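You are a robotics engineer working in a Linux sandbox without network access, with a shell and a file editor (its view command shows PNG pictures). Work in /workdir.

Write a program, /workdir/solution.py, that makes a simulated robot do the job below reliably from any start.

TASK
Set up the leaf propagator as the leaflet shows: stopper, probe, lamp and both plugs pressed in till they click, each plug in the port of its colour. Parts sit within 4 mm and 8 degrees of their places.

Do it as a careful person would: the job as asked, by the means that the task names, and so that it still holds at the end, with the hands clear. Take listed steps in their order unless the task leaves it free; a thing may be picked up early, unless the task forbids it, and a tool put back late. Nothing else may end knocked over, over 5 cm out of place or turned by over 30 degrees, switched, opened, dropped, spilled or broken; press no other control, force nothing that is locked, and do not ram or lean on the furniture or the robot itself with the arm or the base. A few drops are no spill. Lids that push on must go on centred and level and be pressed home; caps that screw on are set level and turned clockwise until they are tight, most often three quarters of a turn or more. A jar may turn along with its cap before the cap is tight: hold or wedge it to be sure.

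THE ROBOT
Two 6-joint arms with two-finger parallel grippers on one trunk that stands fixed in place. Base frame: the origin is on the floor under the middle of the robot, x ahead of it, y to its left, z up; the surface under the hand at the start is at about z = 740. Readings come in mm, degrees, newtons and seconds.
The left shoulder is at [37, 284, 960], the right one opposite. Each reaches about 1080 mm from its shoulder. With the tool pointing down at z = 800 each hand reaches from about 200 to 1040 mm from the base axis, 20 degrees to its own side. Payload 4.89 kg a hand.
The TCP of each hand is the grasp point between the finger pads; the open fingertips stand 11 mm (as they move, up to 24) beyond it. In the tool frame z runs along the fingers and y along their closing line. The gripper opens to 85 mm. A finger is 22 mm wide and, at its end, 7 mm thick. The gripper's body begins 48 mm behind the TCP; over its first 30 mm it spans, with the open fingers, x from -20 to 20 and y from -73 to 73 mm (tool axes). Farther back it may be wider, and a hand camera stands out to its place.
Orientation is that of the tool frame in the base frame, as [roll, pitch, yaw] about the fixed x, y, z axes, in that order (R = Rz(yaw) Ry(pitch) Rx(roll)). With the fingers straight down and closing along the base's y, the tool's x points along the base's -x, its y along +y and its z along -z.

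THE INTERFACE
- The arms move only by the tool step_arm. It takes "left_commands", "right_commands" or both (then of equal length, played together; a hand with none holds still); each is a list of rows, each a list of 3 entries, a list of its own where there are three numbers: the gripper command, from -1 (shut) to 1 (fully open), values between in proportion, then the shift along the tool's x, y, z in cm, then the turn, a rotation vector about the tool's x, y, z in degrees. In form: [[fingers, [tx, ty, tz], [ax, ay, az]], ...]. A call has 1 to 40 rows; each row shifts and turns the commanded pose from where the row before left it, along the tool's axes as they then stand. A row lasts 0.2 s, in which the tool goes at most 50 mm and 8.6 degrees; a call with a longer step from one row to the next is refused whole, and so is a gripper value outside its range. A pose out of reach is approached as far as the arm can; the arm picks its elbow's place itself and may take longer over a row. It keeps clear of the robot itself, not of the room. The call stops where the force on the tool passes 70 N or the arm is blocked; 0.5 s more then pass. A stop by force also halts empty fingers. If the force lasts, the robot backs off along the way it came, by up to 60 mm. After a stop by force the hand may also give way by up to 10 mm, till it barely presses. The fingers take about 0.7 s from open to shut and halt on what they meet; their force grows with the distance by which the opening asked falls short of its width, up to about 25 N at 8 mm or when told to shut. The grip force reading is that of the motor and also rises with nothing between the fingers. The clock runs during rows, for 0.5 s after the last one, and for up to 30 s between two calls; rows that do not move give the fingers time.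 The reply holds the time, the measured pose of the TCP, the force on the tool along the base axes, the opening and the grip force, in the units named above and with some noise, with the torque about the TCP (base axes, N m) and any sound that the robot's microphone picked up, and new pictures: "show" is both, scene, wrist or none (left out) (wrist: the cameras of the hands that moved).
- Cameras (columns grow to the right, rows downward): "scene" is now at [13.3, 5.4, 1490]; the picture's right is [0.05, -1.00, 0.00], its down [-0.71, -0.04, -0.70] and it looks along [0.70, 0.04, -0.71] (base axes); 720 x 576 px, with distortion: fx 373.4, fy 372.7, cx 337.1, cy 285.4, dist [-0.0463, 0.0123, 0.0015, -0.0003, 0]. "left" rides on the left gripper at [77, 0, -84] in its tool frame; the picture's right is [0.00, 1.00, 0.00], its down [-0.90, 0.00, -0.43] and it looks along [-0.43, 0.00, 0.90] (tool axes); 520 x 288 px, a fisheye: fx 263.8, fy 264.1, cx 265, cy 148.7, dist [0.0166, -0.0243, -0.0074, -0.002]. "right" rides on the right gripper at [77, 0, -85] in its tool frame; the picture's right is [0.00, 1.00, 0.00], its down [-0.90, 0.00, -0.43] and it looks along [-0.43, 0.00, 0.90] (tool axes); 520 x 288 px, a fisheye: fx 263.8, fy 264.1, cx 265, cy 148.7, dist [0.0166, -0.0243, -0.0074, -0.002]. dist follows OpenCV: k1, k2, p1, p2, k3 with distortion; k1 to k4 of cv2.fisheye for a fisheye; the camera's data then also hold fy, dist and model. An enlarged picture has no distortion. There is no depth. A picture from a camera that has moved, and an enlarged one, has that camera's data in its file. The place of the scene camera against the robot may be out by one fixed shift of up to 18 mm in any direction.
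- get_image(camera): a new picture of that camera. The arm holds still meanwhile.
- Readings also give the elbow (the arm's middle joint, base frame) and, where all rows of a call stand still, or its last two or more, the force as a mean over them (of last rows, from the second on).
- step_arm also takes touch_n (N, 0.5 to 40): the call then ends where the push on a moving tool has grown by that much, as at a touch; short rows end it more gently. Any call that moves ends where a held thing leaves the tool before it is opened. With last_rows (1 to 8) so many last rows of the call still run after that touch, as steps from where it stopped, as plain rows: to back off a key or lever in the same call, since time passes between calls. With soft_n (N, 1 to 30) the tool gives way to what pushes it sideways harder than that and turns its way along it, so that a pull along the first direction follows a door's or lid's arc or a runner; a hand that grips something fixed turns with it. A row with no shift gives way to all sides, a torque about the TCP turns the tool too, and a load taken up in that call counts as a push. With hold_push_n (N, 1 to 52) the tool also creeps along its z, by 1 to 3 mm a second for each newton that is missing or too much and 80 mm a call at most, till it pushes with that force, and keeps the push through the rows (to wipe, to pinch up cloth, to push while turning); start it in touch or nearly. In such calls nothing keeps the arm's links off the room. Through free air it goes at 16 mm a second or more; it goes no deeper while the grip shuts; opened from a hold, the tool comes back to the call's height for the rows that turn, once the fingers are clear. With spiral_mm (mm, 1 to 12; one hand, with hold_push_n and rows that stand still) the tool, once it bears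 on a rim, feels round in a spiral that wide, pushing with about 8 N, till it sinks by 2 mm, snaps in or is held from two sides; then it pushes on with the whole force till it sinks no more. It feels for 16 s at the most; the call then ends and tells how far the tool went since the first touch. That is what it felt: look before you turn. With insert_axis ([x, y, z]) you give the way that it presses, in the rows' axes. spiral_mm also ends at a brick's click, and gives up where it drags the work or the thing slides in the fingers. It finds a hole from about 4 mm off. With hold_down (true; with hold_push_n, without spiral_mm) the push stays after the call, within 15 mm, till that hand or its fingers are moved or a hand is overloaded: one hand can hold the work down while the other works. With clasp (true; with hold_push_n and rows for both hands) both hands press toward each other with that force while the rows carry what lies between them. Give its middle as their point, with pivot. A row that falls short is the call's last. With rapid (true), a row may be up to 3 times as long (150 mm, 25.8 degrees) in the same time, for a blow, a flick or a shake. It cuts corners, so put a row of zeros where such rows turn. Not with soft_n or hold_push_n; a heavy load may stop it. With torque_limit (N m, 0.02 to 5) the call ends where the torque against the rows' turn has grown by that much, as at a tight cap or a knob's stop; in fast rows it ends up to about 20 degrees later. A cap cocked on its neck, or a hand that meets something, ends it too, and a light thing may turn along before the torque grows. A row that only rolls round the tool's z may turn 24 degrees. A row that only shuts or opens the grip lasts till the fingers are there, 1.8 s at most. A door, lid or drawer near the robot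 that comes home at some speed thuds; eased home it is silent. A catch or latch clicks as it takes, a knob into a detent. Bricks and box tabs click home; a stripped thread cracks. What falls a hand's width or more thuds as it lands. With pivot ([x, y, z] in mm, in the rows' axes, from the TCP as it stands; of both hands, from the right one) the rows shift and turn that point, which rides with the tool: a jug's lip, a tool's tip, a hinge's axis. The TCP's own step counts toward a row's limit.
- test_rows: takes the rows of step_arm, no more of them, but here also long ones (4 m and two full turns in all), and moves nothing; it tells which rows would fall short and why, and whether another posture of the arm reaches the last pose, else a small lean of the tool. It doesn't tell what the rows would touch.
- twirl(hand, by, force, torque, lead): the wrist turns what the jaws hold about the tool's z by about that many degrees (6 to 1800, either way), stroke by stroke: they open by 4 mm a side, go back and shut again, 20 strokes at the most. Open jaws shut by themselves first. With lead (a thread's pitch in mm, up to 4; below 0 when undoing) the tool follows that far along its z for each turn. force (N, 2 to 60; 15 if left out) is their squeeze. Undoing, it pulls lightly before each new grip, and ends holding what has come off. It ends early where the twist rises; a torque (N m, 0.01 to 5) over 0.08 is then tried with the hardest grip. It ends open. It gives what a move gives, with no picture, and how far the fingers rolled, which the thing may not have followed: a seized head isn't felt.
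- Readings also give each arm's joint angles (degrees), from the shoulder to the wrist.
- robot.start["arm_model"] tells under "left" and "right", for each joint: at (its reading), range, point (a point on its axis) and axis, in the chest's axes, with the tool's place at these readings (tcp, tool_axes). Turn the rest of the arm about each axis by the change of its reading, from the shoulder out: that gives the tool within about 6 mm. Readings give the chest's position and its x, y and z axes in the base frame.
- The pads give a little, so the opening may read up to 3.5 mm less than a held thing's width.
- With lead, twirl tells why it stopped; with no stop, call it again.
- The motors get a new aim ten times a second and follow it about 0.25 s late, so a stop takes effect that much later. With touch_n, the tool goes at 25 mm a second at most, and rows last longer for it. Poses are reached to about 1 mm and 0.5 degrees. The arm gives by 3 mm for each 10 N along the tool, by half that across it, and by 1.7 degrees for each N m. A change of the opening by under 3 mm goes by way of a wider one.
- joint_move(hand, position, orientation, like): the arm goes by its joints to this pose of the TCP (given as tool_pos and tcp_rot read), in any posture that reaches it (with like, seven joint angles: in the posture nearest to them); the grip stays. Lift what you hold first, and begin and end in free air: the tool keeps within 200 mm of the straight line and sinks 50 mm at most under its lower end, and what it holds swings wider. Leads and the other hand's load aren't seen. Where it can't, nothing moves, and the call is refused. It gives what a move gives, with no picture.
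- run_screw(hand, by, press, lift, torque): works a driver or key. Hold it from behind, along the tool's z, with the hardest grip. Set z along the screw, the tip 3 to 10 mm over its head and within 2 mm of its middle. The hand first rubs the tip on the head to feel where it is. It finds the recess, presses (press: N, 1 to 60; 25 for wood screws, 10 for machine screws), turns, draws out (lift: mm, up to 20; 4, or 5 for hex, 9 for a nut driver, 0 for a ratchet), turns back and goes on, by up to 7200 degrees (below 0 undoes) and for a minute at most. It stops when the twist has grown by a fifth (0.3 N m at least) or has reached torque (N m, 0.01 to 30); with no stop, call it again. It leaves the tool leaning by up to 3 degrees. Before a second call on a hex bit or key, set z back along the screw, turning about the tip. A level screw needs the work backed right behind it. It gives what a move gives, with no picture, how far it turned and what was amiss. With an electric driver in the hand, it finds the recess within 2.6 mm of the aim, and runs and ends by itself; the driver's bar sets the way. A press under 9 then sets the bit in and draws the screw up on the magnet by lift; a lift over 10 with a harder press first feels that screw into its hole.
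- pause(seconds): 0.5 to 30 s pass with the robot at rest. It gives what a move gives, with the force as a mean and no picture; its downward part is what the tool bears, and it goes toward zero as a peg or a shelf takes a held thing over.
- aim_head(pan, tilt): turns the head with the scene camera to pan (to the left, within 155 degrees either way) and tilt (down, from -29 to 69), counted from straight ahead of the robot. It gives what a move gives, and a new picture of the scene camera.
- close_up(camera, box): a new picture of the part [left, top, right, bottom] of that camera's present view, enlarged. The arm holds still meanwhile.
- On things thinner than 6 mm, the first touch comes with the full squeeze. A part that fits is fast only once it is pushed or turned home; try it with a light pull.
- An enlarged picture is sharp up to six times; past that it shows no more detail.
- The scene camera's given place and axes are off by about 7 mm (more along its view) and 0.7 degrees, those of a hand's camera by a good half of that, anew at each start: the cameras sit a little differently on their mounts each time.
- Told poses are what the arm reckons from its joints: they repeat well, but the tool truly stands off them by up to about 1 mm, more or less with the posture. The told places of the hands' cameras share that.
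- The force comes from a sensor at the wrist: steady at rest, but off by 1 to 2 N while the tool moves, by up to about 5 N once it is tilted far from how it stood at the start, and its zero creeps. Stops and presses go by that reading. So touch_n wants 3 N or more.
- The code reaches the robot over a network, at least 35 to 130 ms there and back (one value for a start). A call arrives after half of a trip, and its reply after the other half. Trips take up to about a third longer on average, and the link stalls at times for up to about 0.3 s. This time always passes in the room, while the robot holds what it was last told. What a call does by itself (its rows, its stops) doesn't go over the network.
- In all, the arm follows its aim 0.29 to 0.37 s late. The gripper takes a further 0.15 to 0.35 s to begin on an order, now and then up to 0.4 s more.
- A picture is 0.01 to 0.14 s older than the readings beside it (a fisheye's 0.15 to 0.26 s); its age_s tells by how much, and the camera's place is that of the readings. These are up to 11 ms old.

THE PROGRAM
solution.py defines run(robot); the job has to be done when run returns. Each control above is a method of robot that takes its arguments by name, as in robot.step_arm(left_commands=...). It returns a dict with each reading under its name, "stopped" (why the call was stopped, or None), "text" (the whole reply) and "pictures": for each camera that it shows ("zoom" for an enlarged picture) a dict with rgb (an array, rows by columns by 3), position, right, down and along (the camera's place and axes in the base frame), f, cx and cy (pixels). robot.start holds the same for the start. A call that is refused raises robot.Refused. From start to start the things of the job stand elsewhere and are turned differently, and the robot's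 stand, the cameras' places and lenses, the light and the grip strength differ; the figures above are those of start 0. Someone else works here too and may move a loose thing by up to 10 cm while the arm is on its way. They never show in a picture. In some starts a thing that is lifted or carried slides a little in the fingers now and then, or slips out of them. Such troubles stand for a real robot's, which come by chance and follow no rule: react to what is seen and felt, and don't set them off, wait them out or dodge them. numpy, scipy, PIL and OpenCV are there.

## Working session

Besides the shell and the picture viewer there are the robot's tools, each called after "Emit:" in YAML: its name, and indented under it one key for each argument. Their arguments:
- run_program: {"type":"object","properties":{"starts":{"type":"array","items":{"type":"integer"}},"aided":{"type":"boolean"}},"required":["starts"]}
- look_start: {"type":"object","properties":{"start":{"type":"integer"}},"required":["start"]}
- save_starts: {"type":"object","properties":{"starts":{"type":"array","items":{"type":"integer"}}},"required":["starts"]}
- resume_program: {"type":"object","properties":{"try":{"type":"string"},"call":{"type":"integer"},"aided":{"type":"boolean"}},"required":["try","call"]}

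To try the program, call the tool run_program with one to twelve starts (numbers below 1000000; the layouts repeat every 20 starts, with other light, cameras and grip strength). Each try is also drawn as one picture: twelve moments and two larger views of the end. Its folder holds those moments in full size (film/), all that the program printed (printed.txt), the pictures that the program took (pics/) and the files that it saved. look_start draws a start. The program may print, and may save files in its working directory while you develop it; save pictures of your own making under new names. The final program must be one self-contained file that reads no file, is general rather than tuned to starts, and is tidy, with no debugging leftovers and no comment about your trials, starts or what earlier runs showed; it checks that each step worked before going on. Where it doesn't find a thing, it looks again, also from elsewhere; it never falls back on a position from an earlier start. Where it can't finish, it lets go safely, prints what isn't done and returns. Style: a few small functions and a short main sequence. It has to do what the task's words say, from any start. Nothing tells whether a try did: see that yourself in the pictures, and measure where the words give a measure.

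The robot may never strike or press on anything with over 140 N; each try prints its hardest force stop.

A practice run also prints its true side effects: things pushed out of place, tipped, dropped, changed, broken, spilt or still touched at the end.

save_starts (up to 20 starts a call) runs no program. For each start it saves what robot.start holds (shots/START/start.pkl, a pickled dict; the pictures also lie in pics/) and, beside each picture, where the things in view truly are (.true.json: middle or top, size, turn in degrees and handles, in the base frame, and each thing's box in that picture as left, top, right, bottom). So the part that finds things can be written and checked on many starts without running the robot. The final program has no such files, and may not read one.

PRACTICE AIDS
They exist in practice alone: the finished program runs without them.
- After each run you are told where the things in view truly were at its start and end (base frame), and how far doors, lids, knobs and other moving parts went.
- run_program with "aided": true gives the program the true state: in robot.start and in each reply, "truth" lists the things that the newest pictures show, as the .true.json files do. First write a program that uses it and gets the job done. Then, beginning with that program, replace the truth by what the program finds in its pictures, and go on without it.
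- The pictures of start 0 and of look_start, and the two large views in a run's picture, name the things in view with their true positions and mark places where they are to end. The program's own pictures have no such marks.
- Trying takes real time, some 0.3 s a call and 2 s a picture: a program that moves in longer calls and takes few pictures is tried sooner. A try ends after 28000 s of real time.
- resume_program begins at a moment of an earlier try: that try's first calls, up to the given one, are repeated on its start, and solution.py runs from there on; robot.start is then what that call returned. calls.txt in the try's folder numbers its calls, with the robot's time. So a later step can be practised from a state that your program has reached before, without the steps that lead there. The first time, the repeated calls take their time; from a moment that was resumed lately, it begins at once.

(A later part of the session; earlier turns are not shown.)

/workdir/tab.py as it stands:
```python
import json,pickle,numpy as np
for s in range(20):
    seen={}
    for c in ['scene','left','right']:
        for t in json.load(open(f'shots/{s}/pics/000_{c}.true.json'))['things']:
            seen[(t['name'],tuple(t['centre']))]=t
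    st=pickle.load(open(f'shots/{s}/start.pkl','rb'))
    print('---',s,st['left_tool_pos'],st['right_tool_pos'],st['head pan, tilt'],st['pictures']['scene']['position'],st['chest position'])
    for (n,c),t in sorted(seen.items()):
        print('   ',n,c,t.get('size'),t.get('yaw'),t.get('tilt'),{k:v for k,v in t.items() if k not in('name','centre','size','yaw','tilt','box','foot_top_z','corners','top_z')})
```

View /tmp/sheet.png

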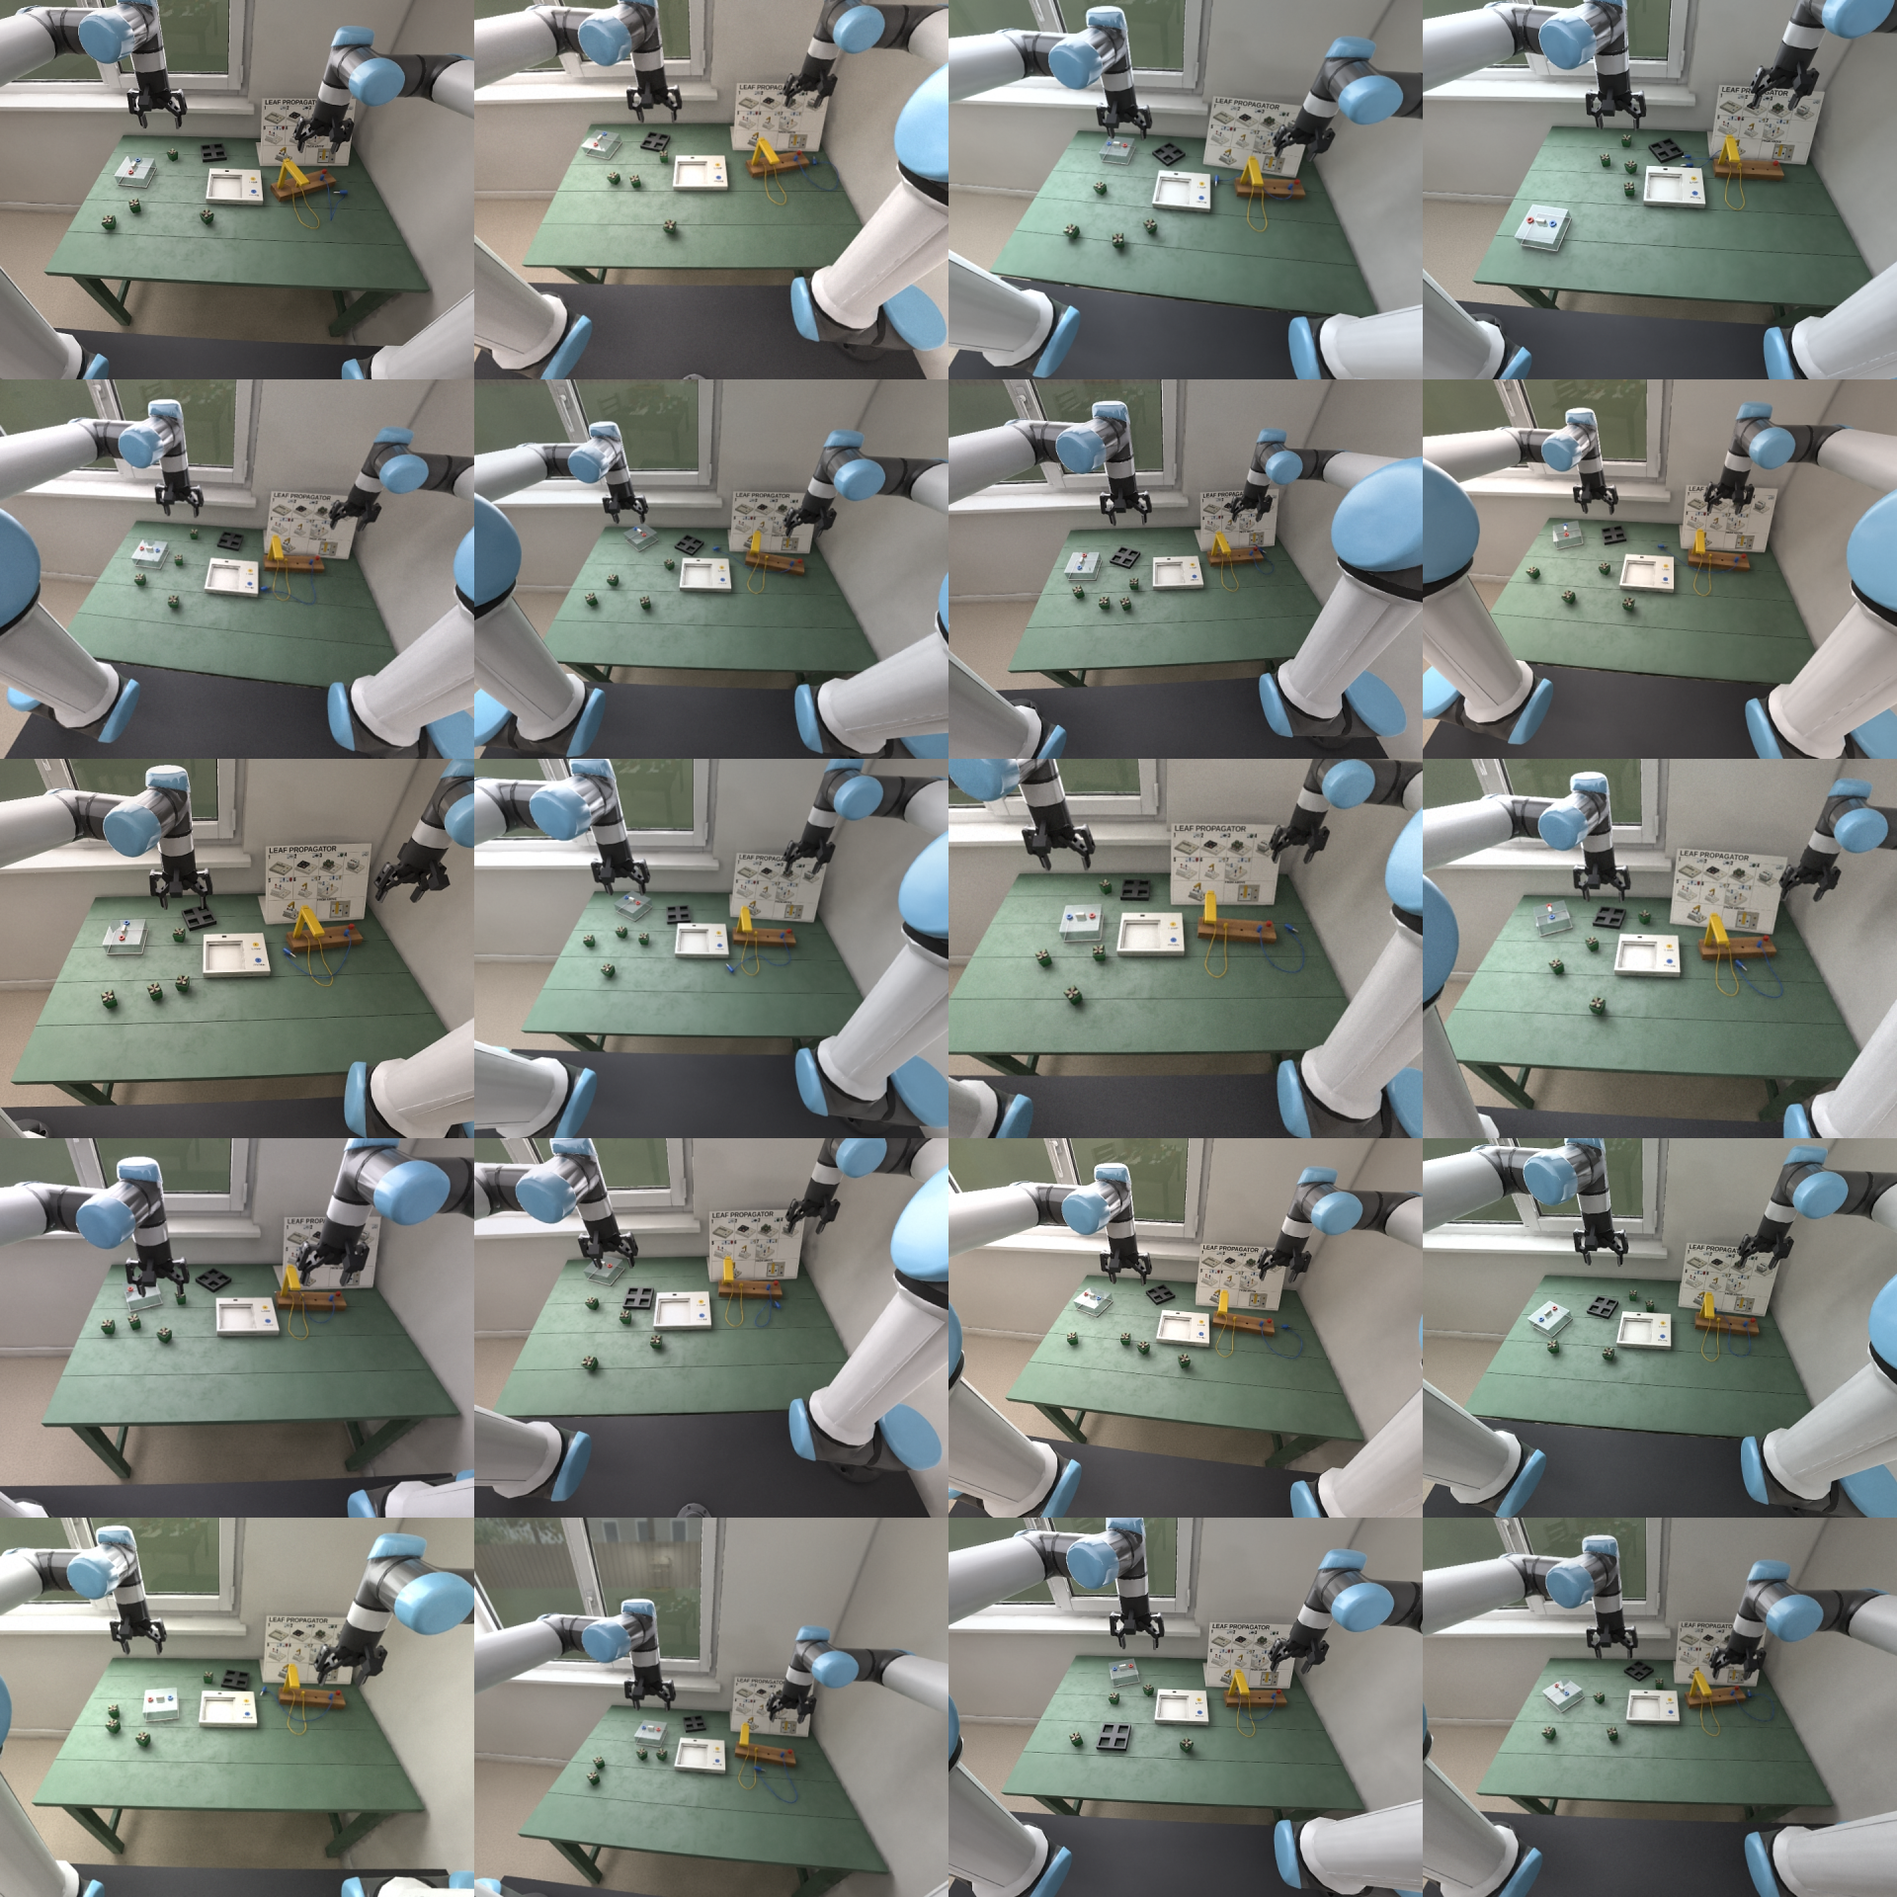

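```bash
cd /workdir; python3 tab.py > /tmp/tab.txt; for n in "blue plug" "blue probe" "parts block" "propagator base" "propagator leaflet" "grow lamp" "clear dome" "cell grid"; do echo "== $n"; grep -E "^---|$n" /tmp/tab.txt | awk '/^---/{s=$2;next}{ $1="";$2=""; printf "%s:%s\n", s, $0}' | sed -e 's/\[[^]]*\]//; s/{.*//; s/\.0//g' | tr '\n' ';'; echo; done; grep -c "vent stopper" /tmp/tab.txt; grep "vent stopper\|yellow plug" /tmp/tab.txt | awk '{print $2,$5,$(NF-1)}' | sort | uniq -c
cat > solution.py <<'E'
import numpy as np, cv2, pickle
def run(robot):
    r=robot.start
    print(r['text'])
    def save(n,p): cv2.imwrite(n+'.png',p['rgb'][:,:,::-1])
    r=robot.close_up(camera='scene',box=[395,120,570,260]); save('leaf',r['pictures']['zoom']); print(r['text']); print({k:v for k,v in r['pictures']['zoom'].items() if k!='rgb'}, r['pictures']['zoom']['rgb'].shape)
    r=robot.close_up(camera='scene',box=[395,130,490,200]); save('leaf1',r['pictures']['zoom'])
    r=robot.close_up(camera='scene',box=[470,130,570,200]); save('leaf2',r['pictures']['zoom'])
    r=robot.close_up(camera='scene',box=[395,180,490,250]); save('leaf3',r['pictures']['zoom'])
    r=robot.close_up(camera='scene',box=[470,180,570,250]); save('leaf4',r['pictures']['zoom'])
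    r=robot.close_up(camera='scene',box=[420,220,570,350]); save('block',r['pictures']['zoom'])
    r=robot.close_up(camera='scene',box=[300,230,430,330]); save('base',r['pictures']['zoom'])
    r=robot.close_up(camera='scene',box=[140,190,340,330]); save('dome',r['pictures']['zoom'])
E
```

```text
== blue plug
0:  (787, -385, 779)  -67 0 ;1:  (707, -445, 779)  -76 0 ;2:  (641, -404, 779)  -87 0 ;3:  (832, -122, 747)  8 90 ;4:  (704, -324, 779)  -86 0 ;5:  (702, -426, 779)  -104 0 ;6:  (734, -449, 779)  -86 0 ;7:  (683, -363, 779)  -93 0 ;8:  (716, -489, 779)  -82 0 ;9:  (657, -374, 779)  -92 0 ;10:  (644, -348, 779)  -96 0 ;11:  (741, -376, 779)  -84 0 ;12:  (818, -467, 779)  -93 0 ;13:  (695, -340, 779)  -89 0 ;14:  (737, -312, 779)  -96 0 ;15:  (641, -407, 779)  -95 0 ;16:  (801, -455, 779)  -95 0 ;17:  (705, -345, 779)  -99 0 ;18:  (706, -432, 779)  -87 0 ;19:  (720, -388, 779)  -79 0 ;
== blue probe
0:  (739, -461, 749)  -19 76 ;1:  (732, -554, 748)  -102 90 ;2:  (671, -108, 749)  74 76 ;3:  (776, -121, 748)  7 90 ;4:  (556, -115, 748)  -137 78 ;5:  (840, -79, 749)  -133 76 ;6:  (789, -539, 748)  129 78 ;7:  (780, -27, 748)  -157 78 ;8:  (654, -267, 748)  132 90 ;9:  (504, -128, 749)  -57 75 ;10:  (680, -491, 748)  156 81 ;11:  (665, -304, 748)  123 90 ;12:  (887, -277, 758)  -3 90 ;13:  (629, -372, 748)  -97 78 ;14:  (772, -449, 748)  -149 78 ;15:  (710, -280, 775)  -20 3 ;16:  (866, -175, 748)  50 78 ;17:  (641, -238, 749)  -174 75 ;18:  (770, -315, 749)  -178 75 ;19:  (760, -492, 748)  -96 90 ;
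== parts block
0:  (768, -309, 756)  -67 0 ;1:  (700, -366, 756)  -76 0 ;2:  (649, -326, 756)  -87 0 ;3:  (760, -372, 756)  -90 0 ;4:  (710, -246, 756)  -86 0 ;5:  (733, -354, 756)  -104 0 ;6:  (740, -371, 756)  -86 0 ;7:  (700, -286, 756)  -93 0 ;8:  (717, -411, 756)  -82 0 ;9:  (672, -297, 756)  -92 0 ;10:  (664, -272, 756)  -96 0 ;11:  (745, -298, 756)  -84 0 ;13:  (713, -263, 756)  -94 0 ;14:  (757, -236, 756)  -96 0 ;15:  (659, -331, 756)  -95 0 ;17:  (729, -270, 756)  -99 0 ;18:  (713, -354, 756)  -87 0 ;19:  (717, -309, 756)  -79 0 ;
== propagator base
0:  (749, -15, 755)  -90 0 ;1:  (649, -15, 755)  -90 0 ;2:  (599, 35, 755)  -90 0 ;3:  (649, -65, 755)  -90 0 ;4:  (598, 35, 755)  -90 0 ;5:  (649, -15, 755)  -90 0 ;6:  (649, -65, 755)  -90 0 ;7:  (599, 35, 755)  -90 0 ;8:  (649, -65, 755)  -90 0 ;9:  (649, -15, 755)  -90 0 ;10:  (648, 35, 755)  -90 0 ;11:  (699, 35, 755)  -90 0 ;12:  (749, -115, 755)  -90 0 ;13:  (598, 35, 755)  -90 0 ;14:  (699, 35, 755)  -90 0 ;15:  (598, 35, 755)  -90 0 ;17:  (699, 35, 755)  -90 0 ;18:  (649, -15, 755)  -90 0 ;19:  (649, -15, 755)  -90 0 ;
== propagator leaflet
1:  (899, -387, 873)  -91 0 ;2:  (853, -265, 873)  -96 0 ;4:  (881, -323, 873)  -89 0 ;5:  (918, -355, 873)  -90 0 ;6:  (912, -410, 873)  -86 0 ;7:  (879, -326, 873)  -89 0 ;9:  (902, -378, 873)  -94 0 ;10:  (912, -247, 873)  -90 0 ;11:  (964, -269, 873)  -97 0 ;13:  (883, -297, 873)  -88 0 ;14:  (978, -221, 873)  -89 0 ;15:  (848, -336, 873)  -95 0 ;
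== grow lamp
0:  (677, -225, 835)  -67 2 ;1:  (623, -270, 835)  -76 2 ;2:  (591, -217, 835)  -87 2 ;3:  (709, -260, 835)  -90 2 ;4:  (651, -138, 835)  -86 2 ;5:  (711, -232, 835)  -104 2 ;6:  (680, -263, 835)  -86 2 ;7:  (655, -171, 835)  -93 2 ;8:  (652, -306, 835)  -82 2 ;9:  (625, -183, 835)  -92 2 ;10:  (624, -155, 835)  -96 2 ;11:  (682, -191, 835)  -84 2 ;12:  (788, -275, 835)  -93 2 ;13:  (670, -147, 835)  -94 2 ;14:  (719, -119, 835)  -96 2 ;15:  (618, -215, 835)  -95 2 ;16:  (779, -262, 835)  -95 2 ;17:  (695, -151, 835)  -99 2 ;18:  (656, -245, 835)  -87 2 ;19:  (645, -209, 835)  -79 2 ;
== clear dome
0:  (799, 420, 780)  -5 0 ;1:  (820, 465, 780)  -16 0 ;2:  (802, 365, 780)  86 0 ;3:  (420, 373, 780)  -96 0 ;4:  (680, 443, 780)  -93 0 ;5:  (898, 342, 780)  48 0 ;6:  (693, 381, 780)  178 0 ;7:  (801, 469, 780)  23 0 ;8:  (735, 338, 780)  0 0 ;9:  (864, 333, 780)  58 0 ;10:  (686, 284, 780)  93 0 ;11:  (875, 442, 780)  -155 0 ;12:  (870, 302, 780)  -69 0 ;13:  (850, 413, 780)  69 0 ;14:  (810, 500, 780)  -109 0 ;15:  (617, 471, 780)  154 0 ;16:  (749, 260, 780)  -81 0 ;17:  (805, 302, 780)  85 0 ;18:  (849, 281, 780)  109 0 ;19:  (696, 410, 780)  -129 0 ;
== cell grid
0:  (982, 94, 750)  12 0 ;1:  (862, 211, 750)  -107 0 ;2:  (826, 122, 750)  138 0 ;3:  (866, -31, 750)  122 0 ;4:  (848, 66, 750)  -11 0 ;5:  (862, 73, 750)  -32 0 ;6:  (768, 194, 750)  65 0 ;7:  (845, 237, 750)  110 0 ;8:  (862, 72, 750)  110 0 ;9:  (824, 103, 750)  97 0 ;10:  (899, 109, 750)  -92 0 ;11:  (914, 208, 750)  -99 0 ;12:  (988, 9, 750)  45 0 ;13:  (678, 230, 750)  176 0 ;14:  (934, 179, 750)  -140 0 ;15:  (732, 254, 750)  164 0 ;16:  (945, -52, 750)  -102 0 ;17:  (931, 90, 750)  -164 0 ;18:  (477, 254, 750)  89 0 ;19:  (913, 64, 750)  139 0 ;
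20
     20 plug 779.0) 0
     20 stopper 774.0) 0
```

Emit:
run_program:
  starts: [8]
  aided: true

```text
start 8: the program ran to its end; ended at 1 s after 8 calls; force stops 0; side effects: none; picture: runs/003_start8/film.png
truly, at the start (base frame, mm): cell grid middle [862.0, 72.0, 750.0], turned 110.0 degrees; leaf cutting cell middle [467.0, 338.0, 765.0], turned 25.0 degrees; leaf cutting cell middle [520.0, 113.0, 765.0], turned 78.0 degrees; leaf cutting cell middle [491.0, 199.0, 765.0], turned 116.0 degrees; leaf cutting cell middle [745.0, 141.0, 765.0], turned -104.0 degrees; clear dome middle [735.0, 338.0, 780.0], turned 0.0 degrees; vent stopper middle [755.0, -524.0, 774.0], turned -82.0 degrees; blue probe middle [654.0, -267.0, 748.0], turned 132.0 degrees; grow lamp middle [652.0, -306.0, 835.0], turned -82.0 degrees; yellow plug middle [700.0, -370.0, 779.0], turned -82.0 degrees; blue plug middle [716.0, -489.0, 779.0], turned -82.0 degrees; probe lead middle [602.0, -375.0, 755.0]; lamp lead middle [607.0, -355.0, 755.0]; propagator base middle [649.0, -65.0, 755.0], turned -90.0 degrees; parts block middle [717.0, -411.0, 756.0], turned -82.0 degrees
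truly, at the end (base frame, mm): cell grid middle [862.0, 72.0, 750.0], turned 110.0 degrees; leaf cutting cell middle [467.0, 338.0, 765.0], turned 25.0 degrees; leaf cutting cell middle [520.0, 113.0, 765.0], turned 78.0 degrees; leaf cutting cell middle [491.0, 199.0, 765.0], turned 116.0 degrees; leaf cutting cell middle [745.0, 141.0, 765.0], turned -104.0 degrees; clear dome middle [735.0, 338.0, 780.0], turned 0.0 degrees; vent stopper middle [755.0, -524.0, 774.0], turned -82.0 degrees; blue probe middle [654.0, -267.0, 748.0], turned 132.0 degrees; grow lamp middle [652.0, -306.0, 835.0], turned -82.0 degrees; yellow plug middle [700.0, -370.0, 779.0], turned -82.0 degrees; blue plug middle [716.0, -489.0, 779.0], turned -82.0 degrees; probe lead middle [602.0, -375.0, 755.0]; lamp lead middle [607.0, -355.0, 755.0]; propagator base middle [649.0, -65.0, 755.0], turned -90.0 degrees; parts block middle [717.0, -411.0, 756.0], turned -82.0 degrees
time_s: 0.0
left_tool_pos: [554.5, 80.4, 1061.8]
left_tcp_rot: [180.0, 0.0, -180.0]
left_contact_force: [0.0, 0.0, 0.0]
left_ft_torque: [0.0, 0.0, 0.0]
left_grip_width: 85.3
left_gripper_force: 0.0
left_joint angles: [21.6, 13.5, 0.0, 86.7, 100.2, 90.0, 21.6]
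left_elbow: [149.2, 377.0, 1372.9]
right_tool_pos: [541.3, -459.4, 1080.6]
right_tcp_rot: [179.9, 0.0, 180.0]
right_contact_force: [0.0, 0.0, 0.0]
right_ft_torque: [0.0, 0.0, 0.0]
right_grip_width: 85.3
right_gripper_force: 0.1
right_joint angles: [-20.9, -3.2, 0.0, 102.2, 99.1, 89.9, -20.8]
right_elbow: [41.0, -405.0, 1384.1]
chest position: [0.0, 0.1, 960.1]
chest axes: [[1.0, 0.0004, 0.0], [-0.0004, 1.0, 0.0], [0.0, 0.0, 1.0]]
head pan, tilt: [-2.4, 48.0]
4.00 times; it has an f, cx and cy of its own
{'position': array([  10.2,   -4.1, 1485.4]), 'right': array([-0.0418, -0.9991,  0.    ]), 'down': array([-0.7423,  0.0311, -0.6694]), 'along': array([ 0.6688, -0.028 , -0.7429]), 'f': 1629.8, 'cx': -231.8, 'cy': 679.3, 'age_s': 0.019} (579, 720, 3)
```

```bash
cd /workdir; ls runs/003_start8 runs/003_start8/*/; cat runs/003_start8/calls.txt
```

```text
runs/003_start8:
base.png
block.png
calls.txt
dome.png
film
film.png
leaf.png
leaf1.png
leaf2.png
leaf3.png
leaf4.png
pics
printed.txt
solution.py

runs/003_start8/film/:
00_0s.png
01_0s.png
02_0s.png
03_0s.png
04_0s.png
05_0s.png
06_1s.png
07_1s.png
08_1s.png
09_1s.png
10_1s.png
11_1s.png

runs/003_start8/pics/:
000_left.json
000_left.png
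000_right.json
000_right.png
000_scene.json
000_scene.png
001_zoom.json
001_zoom.png
002_zoom.json
002_zoom.png
003_zoom.json
003_zoom.png
004_zoom.json
004_zoom.png
005_zoom.json
005_zoom.png
006_zoom.json
006_zoom.png
007_zoom.json
007_zoom.png
008_zoom.json
008_zoom.png
1 0.1 s close_up
2 0.2 s close_up
3 0.4 s close_up
4 0.6 s close_up
5 0.7 s close_up
6 0.9 s close_up
7 1.0 s close_up
8 1.2 s close_up
```

View /workdir/runs/003_start8/leaf.png

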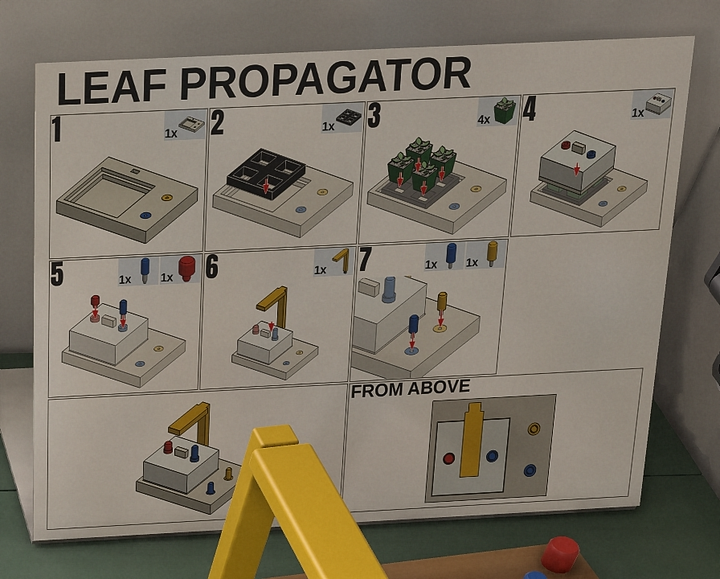

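View /workdir/runs/003_start8/film.png

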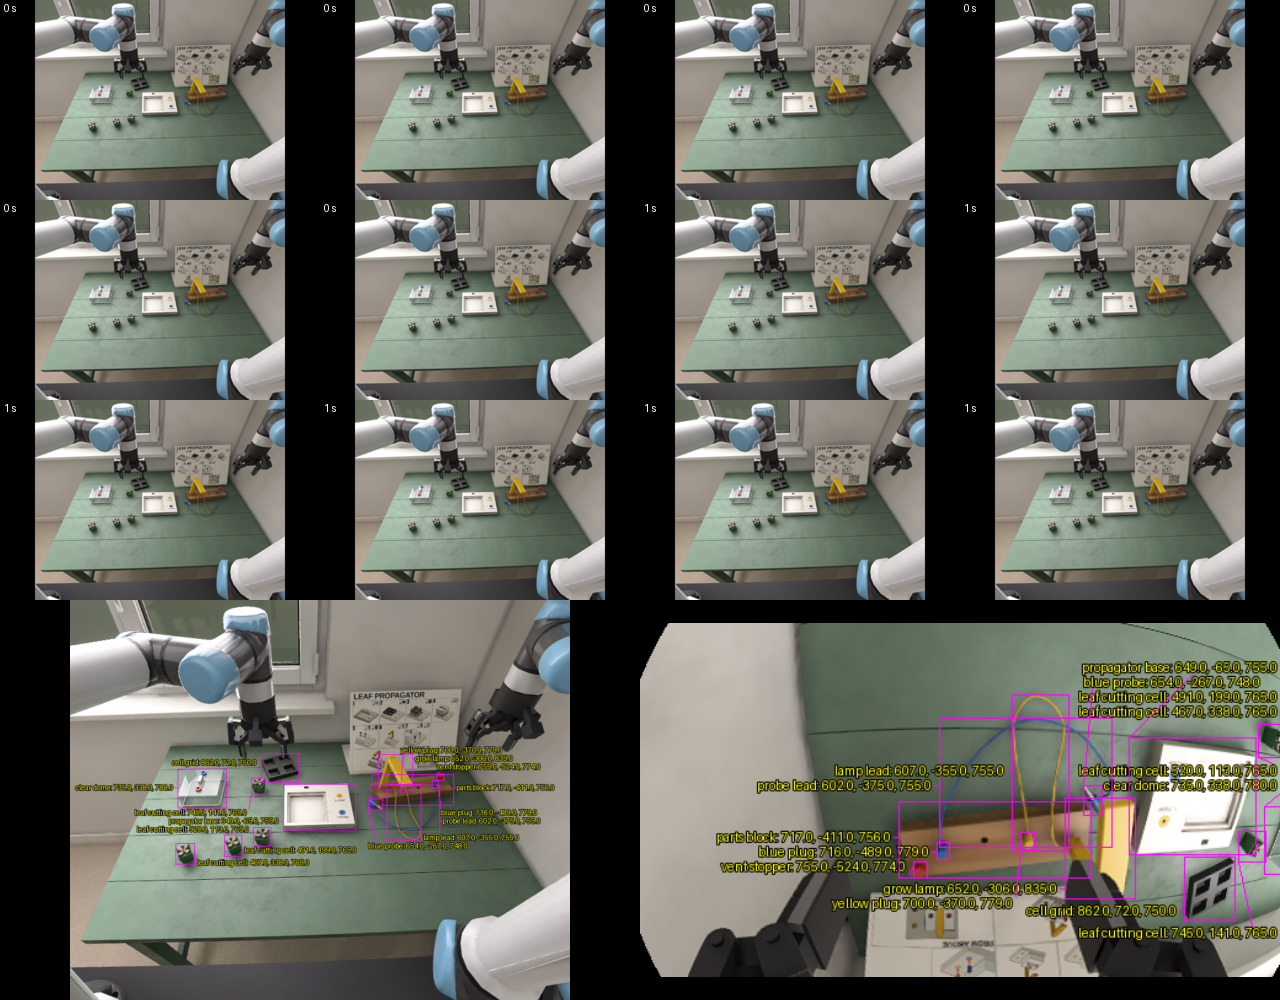

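```bash
cd /workdir/runs/003_start8; python3 - <<'E'
import cv2,numpy as np
def sheet(names,out,cols=2):
    ims=[cv2.imread(n+'.png') for n in names]
    h=max(i.shape[0] for i in ims); w=max(i.shape[1] for i in ims)
    ims=[cv2.copyMakeBorder(i,0,h-i.shape[0],0,w-i.shape[1],0) for i in ims]
    while len(ims)%cols: ims.append(np.zeros_like(ims[0]))
    cv2.imwrite(out,np.vstack([np.hstack(ims[k:k+cols]) for k in range(0,len(ims),cols)]))
sheet(['leaf1','leaf2','leaf3','leaf4'],'/tmp/a.png')
sheet(['block','base','dome'],'/tmp/b.png')
E
```

```text
(no output)
```

View /tmp/a.png

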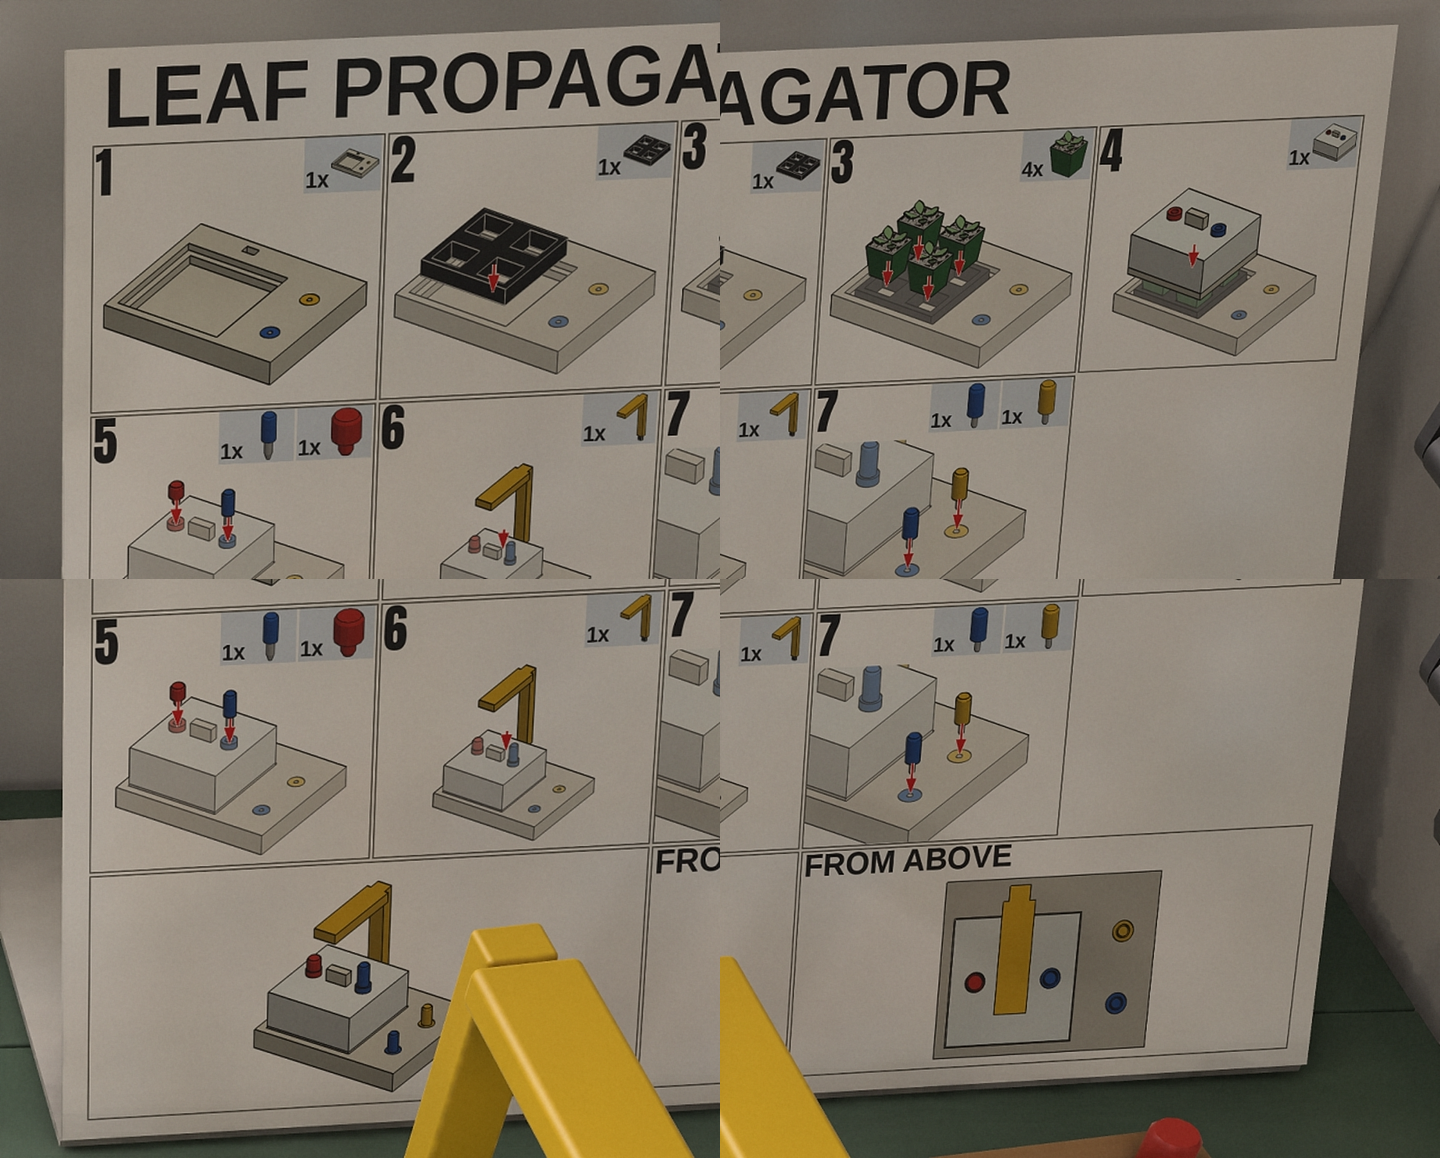

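View /tmp/b.png

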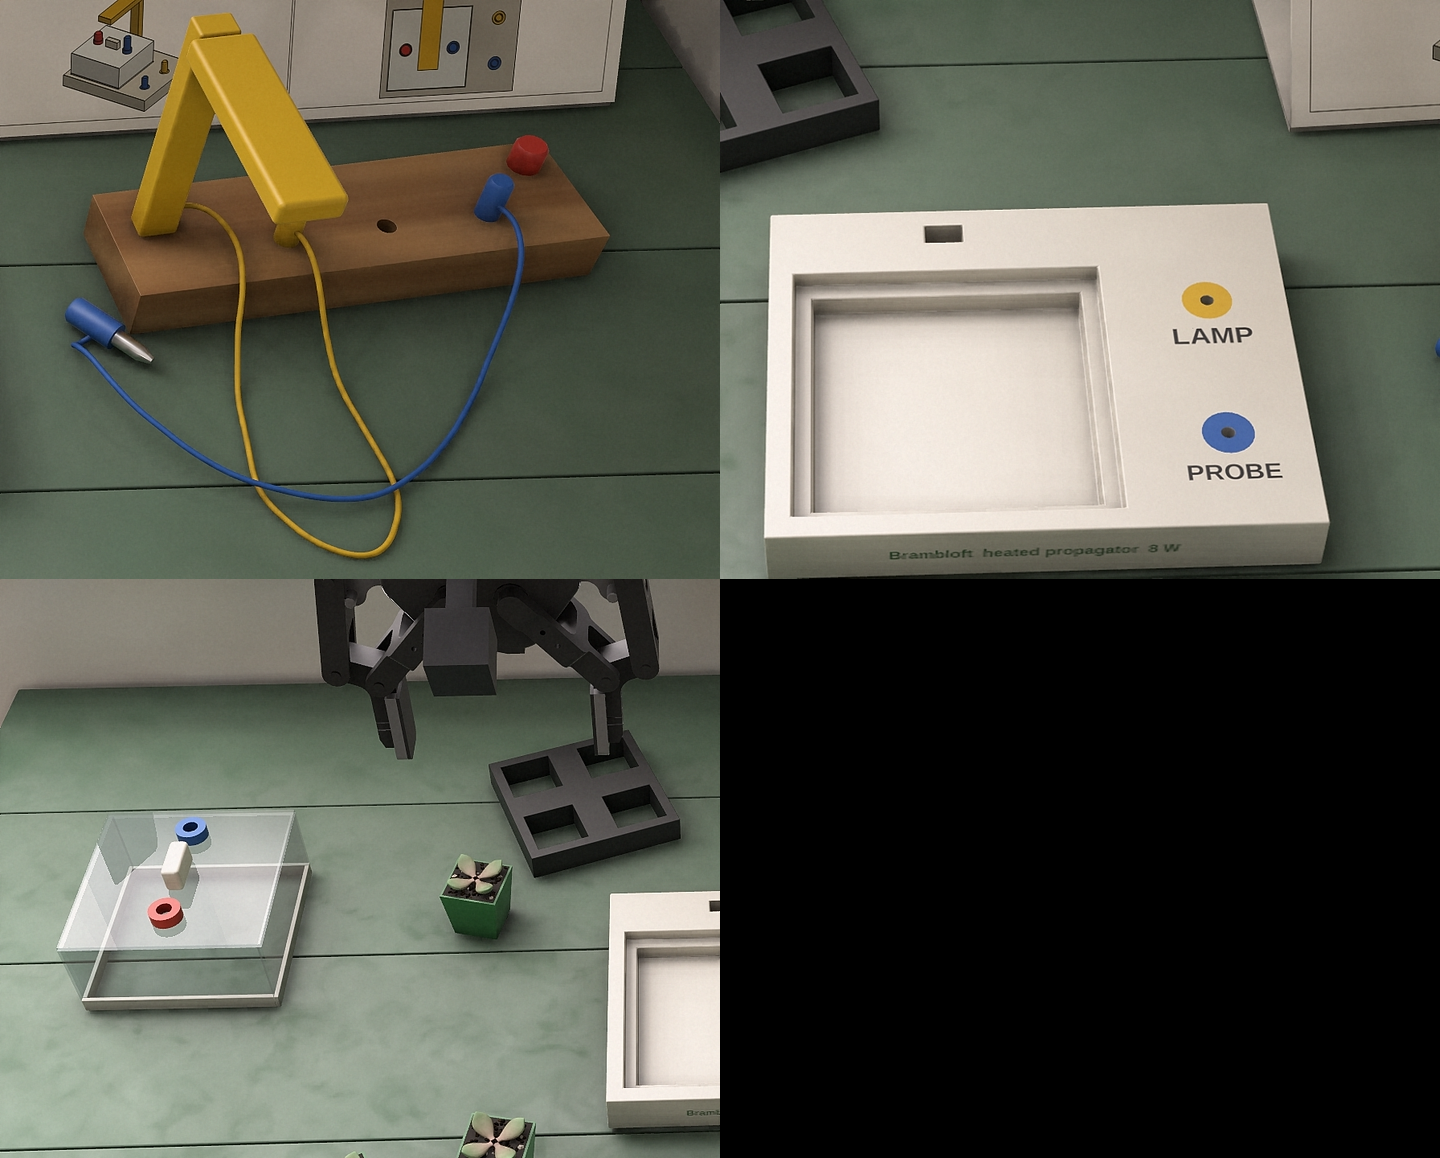

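Emit:
save_starts:
  starts: [20,21,23,28,32,35,36]

```text
shots/20: start.pkl, pics/000_scene.true.json, pics/000_right.true.json, pics/000_left.true.json
shots/21: start.pkl, pics/000_scene.true.json, pics/000_right.true.json, pics/000_left.true.json
shots/23: start.pkl, pics/000_scene.true.json, pics/000_right.true.json, pics/000_left.true.json
shots/28: start.pkl, pics/000_scene.true.json, pics/000_right.true.json, pics/000_left.true.json
shots/32: start.pkl, pics/000_scene.true.json, pics/000_right.true.json, pics/000_left.true.json
shots/35: start.pkl, pics/000_scene.true.json, pics/000_right.true.json, pics/000_left.true.json
shots/36: start.pkl, pics/000_scene.true.json, pics/000_right.true.json, pics/000_left.true.json
```

```bash
cd /workdir; python3 - <<'E'
import json
for s in [0,20,1,21,3,23,8,28,12,32,15,35,16,36]:
    seen={}
    for c in ['scene','left','right']:
        for t in json.load(open(f'shots/{s}/pics/000_{c}.true.json'))['things']:
            seen[t['name']]=t
    print(s,[(n,seen[n]['centre'],seen[n]['yaw'],seen[n]['tilt']) for n in ['blue probe','blue plug','propagator base'] if n in seen])
print(json.load(open('shots/1/pics/000_scene.true.json'))['things'][-3:])
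import pickle
for s in [0,20,1,21,3,23,8,28]:
    st=pickle.load(open(f'shots/{s}/start.pkl','rb'))
    p=st['pictures']
    print(s,[(k,p[k]['rgb'].shape,p[k]['f'],p[k]['cx'],p[k]['cy'],p[k]['model']) for k in p], p['left']['position']-st['left_tool_pos'],p['left']['along'])
E
```

```text
0 [('blue probe', [739.0, -461.0, 749.0], -19.0, 76), ('blue plug', [787.0, -385.0, 779.0], -67.0, 0), ('propagator base', [749.0, -15.0, 755.0], -90.0, 0)]
20 [('blue probe', [739.0, -461.0, 749.0], -19.0, 76), ('blue plug', [787.0, -384.0, 779.0], -67.0, 0)]
1 [('blue probe', [732.0, -554.0, 748.0], -102.0, 90), ('blue plug', [707.0, -445.0, 779.0], -76.0, 0), ('propagator base', [649.0, -15.0, 755.0], -90.0, 0)]
21 [('blue probe', [732.0, -554.0, 748.0], -102.0, 90), ('blue plug', [707.0, -445.0, 779.0], -76.0, 0), ('propagator base', [649.0, -15.0, 755.0], -90.0, 0)]
3 [('blue probe', [776.0, -121.0, 748.0], 7.0, 90), ('blue plug', [832.0, -122.0, 747.0], 8.0, 90), ('propagator base', [649.0, -65.0, 755.0], -90.0, 0)]
23 [('blue probe', [776.0, -121.0, 748.0], 7.0, 90), ('blue plug', [832.0, -122.0, 747.0], 8.0, 90), ('propagator base', [649.0, -65.0, 755.0], -90.0, 0)]
8 [('blue probe', [654.0, -267.0, 748.0], 132.0, 90), ('blue plug', [716.0, -489.0, 779.0], -82.0, 0), ('propagator base', [649.0, -65.0, 755.0], -90.0, 0)]
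28 [('blue probe', [653.0, -268.0, 748.0], 132.0, 90), ('blue plug', [716.0, -490.0, 779.0], -82.0, 0), ('propagator base', [649.0, -65.0, 755.0], -90.0, 0)]
12 [('blue probe', [887.0, -277.0, 758.0], -3.0, 90), ('blue plug', [818.0, -467.0, 779.0], -93.0, 0), ('propagator base', [749.0, -115.0, 755.0], -90.0, 0)]
32 [('blue probe', [887.0, -276.0, 758.0], -3.0, 90), ('blue plug', [818.0, -466.0, 779.0], -93.0, 0), ('propagator base', [749.0, -115.0, 755.0], -90.0, 0)]
15 [('blue probe', [710.0, -280.0, 775.0], -20.0, 3), ('blue plug', [641.0, -407.0, 779.0], -95.0, 0), ('propagator base', [598.0, 35.0, 755.0], -90.0, 0)]
35 [('blue probe', [709.0, -280.0, 775.0], -20.0, 3), ('blue plug', [641.0, -408.0, 779.0], -95.0, 0), ('propagator base', [599.0, 35.0, 755.0], -90.0, 0)]
16 [('blue probe', [866.0, -175.0, 748.0], 50.0, 78), ('blue plug', [801.0, -455.0, 779.0], -95.0, 0)]
36 [('blue probe', [866.0, -175.0, 748.0], 50.0, 78), ('blue plug', [801.0, -455.0, 779.0], -95.0, 0), ('propagator base', [749.0, -15.0, 755.0], -90.0, 0)]
[{'name': 'propagator leaflet', 'centre': [899.0, -387.0, 873.0], 'size': [420.0, 193.0, 265.0], 'yaw': -91.0, 'tilt': 0, 'foot_top_z': [740.0, 1005.0], 'box': [388, 126, 540, 230]}, {'name': 'propagator base', 'centre': [649.0, -15.0, 755.0], 'size': [226.0, 183.0, 30.0], 'yaw': -90.0, 'tilt': 0, 'foot_top_z': [740.0, 770.0], 'box': [302, 236, 385, 289]}, {'name': 'probe lead', 'centre': [632.0, -548.0, 758.0], 'corners': [[572.0, -528.0, 742.0], [580.0, -602.0, 746.0], [707.0, -586.0, 762.0], [700.0, -446.0, 784.0]], 'top_z': 787.0, 'box': [488, 242, 553, 289]}]
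0 [('scene', (576, 720, 3), 373.4, 337.1, 285.4, 'radial'), ('right', (288, 520, 3), 263.8, 265.0, 148.7, 'fisheye'), ('left', (288, 520, 3), 263.8, 265.0, 148.7, 'fisheye')] [-77.9  -0.2  84.8] [ 0.4306 -0.001  -0.9025]
20 [('scene', (576, 720, 3), 384.2, 337.1, 285.4, 'radial'), ('right', (288, 520, 3), 263.8, 265.0, 148.7, 'fisheye'), ('left', (288, 520, 3), 263.8, 265.0, 148.7, 'fisheye')] [-76.6  -1.3  85. ] [ 4.309e-01  2.000e-04 -9.025e-01]
1 [('scene', (576, 720, 3), 334.6, 337.1, 285.4, 'radial'), ('right', (288, 520, 3), 263.8, 265.0, 148.7, 'fisheye'), ('left', (288, 520, 3), 263.8, 265.0, 148.7, 'fisheye')] [-78.5   0.6  85.2] [ 4.308e-01  9.000e-04 -9.025e-01]
21 [('scene', (576, 720, 3), 360.8, 337.1, 285.4, 'radial'), ('right', (288, 520, 3), 263.8, 265.0, 148.7, 'fisheye'), ('left', (288, 520, 3), 263.8, 265.0, 148.7, 'fisheye')] [-78.    0.4  85. ] [ 0.4328  0.0027 -0.9015]
3 [('scene', (576, 720, 3), 372.3, 337.1, 285.4, 'radial'), ('right', (288, 520, 3), 263.8, 265.0, 148.7, 'fisheye'), ('left', (288, 520, 3), 263.8, 265.0, 148.7, 'fisheye')] [-78.   -1.5  84.6] [ 4.308e-01 -2.000e-04 -9.025e-01]
23 [('scene', (576, 720, 3), 406.3, 337.1, 285.4, 'radial'), ('right', (288, 520, 3), 263.8, 265.0, 148.7, 'fisheye'), ('left', (288, 520, 3), 263.8, 265.0, 148.7, 'fisheye')] [-75.5  -1.4  85.1] [ 0.4309 -0.0012 -0.9024]
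8 [('scene', (576, 720, 3), 407.9, 337.1, 285.4, 'radial'), ('right', (288, 520, 3), 263.8, 265.0, 148.7, 'fisheye'), ('left', (288, 520, 3), 263.8, 265.0, 148.7, 'fisheye')] [-75.4  -0.4  85.1] [ 4.306e-01  4.000e-04 -9.026e-01]
28 [('scene', (576, 720, 3), 304.6, 337.1, 285.4, 'radial'), ('right', (288, 520, 3), 263.8, 265.0, 148.7, 'fisheye'), ('left', (288, 520, 3), 263.8, 265.0, 148.7, 'fisheye')] [-75.8  -0.5  84.9] [ 4.306e-01  3.000e-04 -9.025e-01]
```

```bash
mkdir -p /workdir/dev; cd /workdir/dev; cat > x0.py <<'E'
import numpy as np, cv2, pickle, time
from scipy.spatial.transform import Rotation as Rot
def down(yaw=0.,tilt=0.):
    return Rot.from_euler('z',yaw,degrees=True).as_matrix()@np.diag([-1.,1,-1])@Rot.from_euler('y',tilt,degrees=True).as_matrix()
class Arm:
    def __init__(s,robot,side):
        s.robot,s.side,s.r,s.g=robot,side,robot.start,1.0
    @property
    def p(s): return np.array(s.r[s.side+'_tool_pos'],float)
    @property
    def R(s): return Rot.from_euler('xyz',s.r[s.side+'_tcp_rot'],degrees=True).as_matrix()
    @property
    def F(s): return np.array(s.r[s.side+'_contact_force'],float)
    @property
    def w(s): return s.r[s.side+'_grip_width']
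    def step(s,rows,**k):
        s.r=s.robot.step_arm(**{s.side+'_commands':rows},**k); return s.r
    def rows(s,way,mm=45.,deg=8.):
        p,R=s.p,s.R; rows=[]
        for q,Q in way:
            q=np.array(q,float); Q=R if Q is None else Q
            rv=Rot.from_matrix(R.T@Q).as_rotvec()
            n=int(max(1,np.ceil(np.linalg.norm(q-p)/mm),np.ceil(np.degrees(np.linalg.norm(rv))/deg)))
            for i in range(n):
                Ri=R@Rot.from_rotvec(rv*i/n).as_matrix()
                rows.append([s.g,list(map(float,Ri.T@(q-p)/n/10)),list(map(float,np.degrees(rv)/n))])
            p,R=q,Q
        return rows
    def go(s,*way,mm=45.,deg=8.,**k):
        rows=s.rows(way,mm,deg)
        for i in range(0,len(rows),40):
            s.step(rows[i:i+40],**k)
            if s.r['stopped']: break
        return s.r
    def grip(s,width):
        s.g=float(np.clip(width/42.5-1,-1,1)); return s.step([[s.g,[0,0,0],[0,0,0]]])
    def info(s,tag=''):
        print(tag,s.side,'t',s.r['time_s'],s.p,s.r[s.side+'_tcp_rot'],'F',s.F,'w',s.w,'gf',s.r[s.side+'_gripper_force'],'stop',s.r['stopped'],[l for l in s.r['text'].split('\n') if 'sound' in l or ':' not in l])
def truth(r,name):
    t=r['truth']; t=t['things'] if isinstance(t,dict) else t
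    return [x for x in t if x['name']==name]
E
cat > e1.py <<'E'
def run(robot):
    L,Rr=Arm(robot,'left'),Arm(robot,'right')
    log={}
    def look(a,name,tgt,yaw,dist,tilt=0,half=60):
        R=down(yaw,tilt); tgt=np.array(tgt,float)
        cam=tgt-R@np.array([-0.43,0,0.903])*dist
        p=cam-R@np.array([77,0,-84.])
        a.go(((a.p+[0,0,0]),None),(p,R)); a.info(name); print('   err',a.p-p)
        t=time.time()
        hw=264*half/dist
        r=robot.close_up(camera=a.side,box=[265-hw*1.3,max(0,148-hw),265+hw*1.3,min(288,148+hw)])
        z=r['pictures']['zoom']; print('   ',r['text'],z['rgb'].shape,z['f'],time.time()-t)
        log[name]=dict(z,p=a.p,R=a.R)
        cv2.imwrite(name+'.png',z['rgb'][:,:,::-1])
    Rr.go(([560,-480,1080],down()))
    look(L,'base0',[649,-65,770],0,280,25.5,110)
    print(L.r['text'])
    look(L,'base1',[649,-65,770],-90,280,0,110)
    look(L,'base2',[649,-65,770],60,280,0,110)
    look(L,'grid0',[862,72,760],20,220,25.5,80)
    look(L,'grid1',[862,72,760],20,220,-10,80)
    look(L,'dome0',[735,338,800],0,220,25.5,90)
    look(L,'dome1',[735,338,800],0,240,-20,90)
    look(L,'dome2',[735,338,800],-90,240,-20,90)
    look(L,'cell0',[467,338,780],25,170,25.5,35)
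    look(L,'cell1',[467,338,770],25,200,-30,35)
    L.go(([500,338,1050],down()))
    L.grip(30)
    r=robot.close_up(camera='left',box=[165,170,365,288]); z=r['pictures']['zoom']; log['fing30']=dict(z,p=L.p,R=L.R,w=L.w); cv2.imwrite('fing30.png',z['rgb'][:,:,::-1])
    L.grip(0)
    r=robot.close_up(camera='left',box=[165,170,365,288]); z=r['pictures']['zoom']; log['fing0']=dict(z,p=L.p,R=L.R,w=L.w); cv2.imwrite('fing0.png',z['rgb'][:,:,::-1])
    r=robot.get_image(camera='left'); z=r['pictures']['left']; log['full0']=dict(z,p=L.p,R=L.R,w=L.w); cv2.imwrite('full0.png',z['rgb'][:,:,::-1])
    look(Rr,'block0',[730,-500,780],0,200,0,50)
    look(Rr,'block1',[690,-380,830],90,330,-10,130)
    look(Rr,'block2',[690,-380,830],8,360,15,150)
    pickle.dump(log,open('log.pkl','wb'))
E
cat x0.py e1.py > ../solution.py
```

```text
(no output)
```

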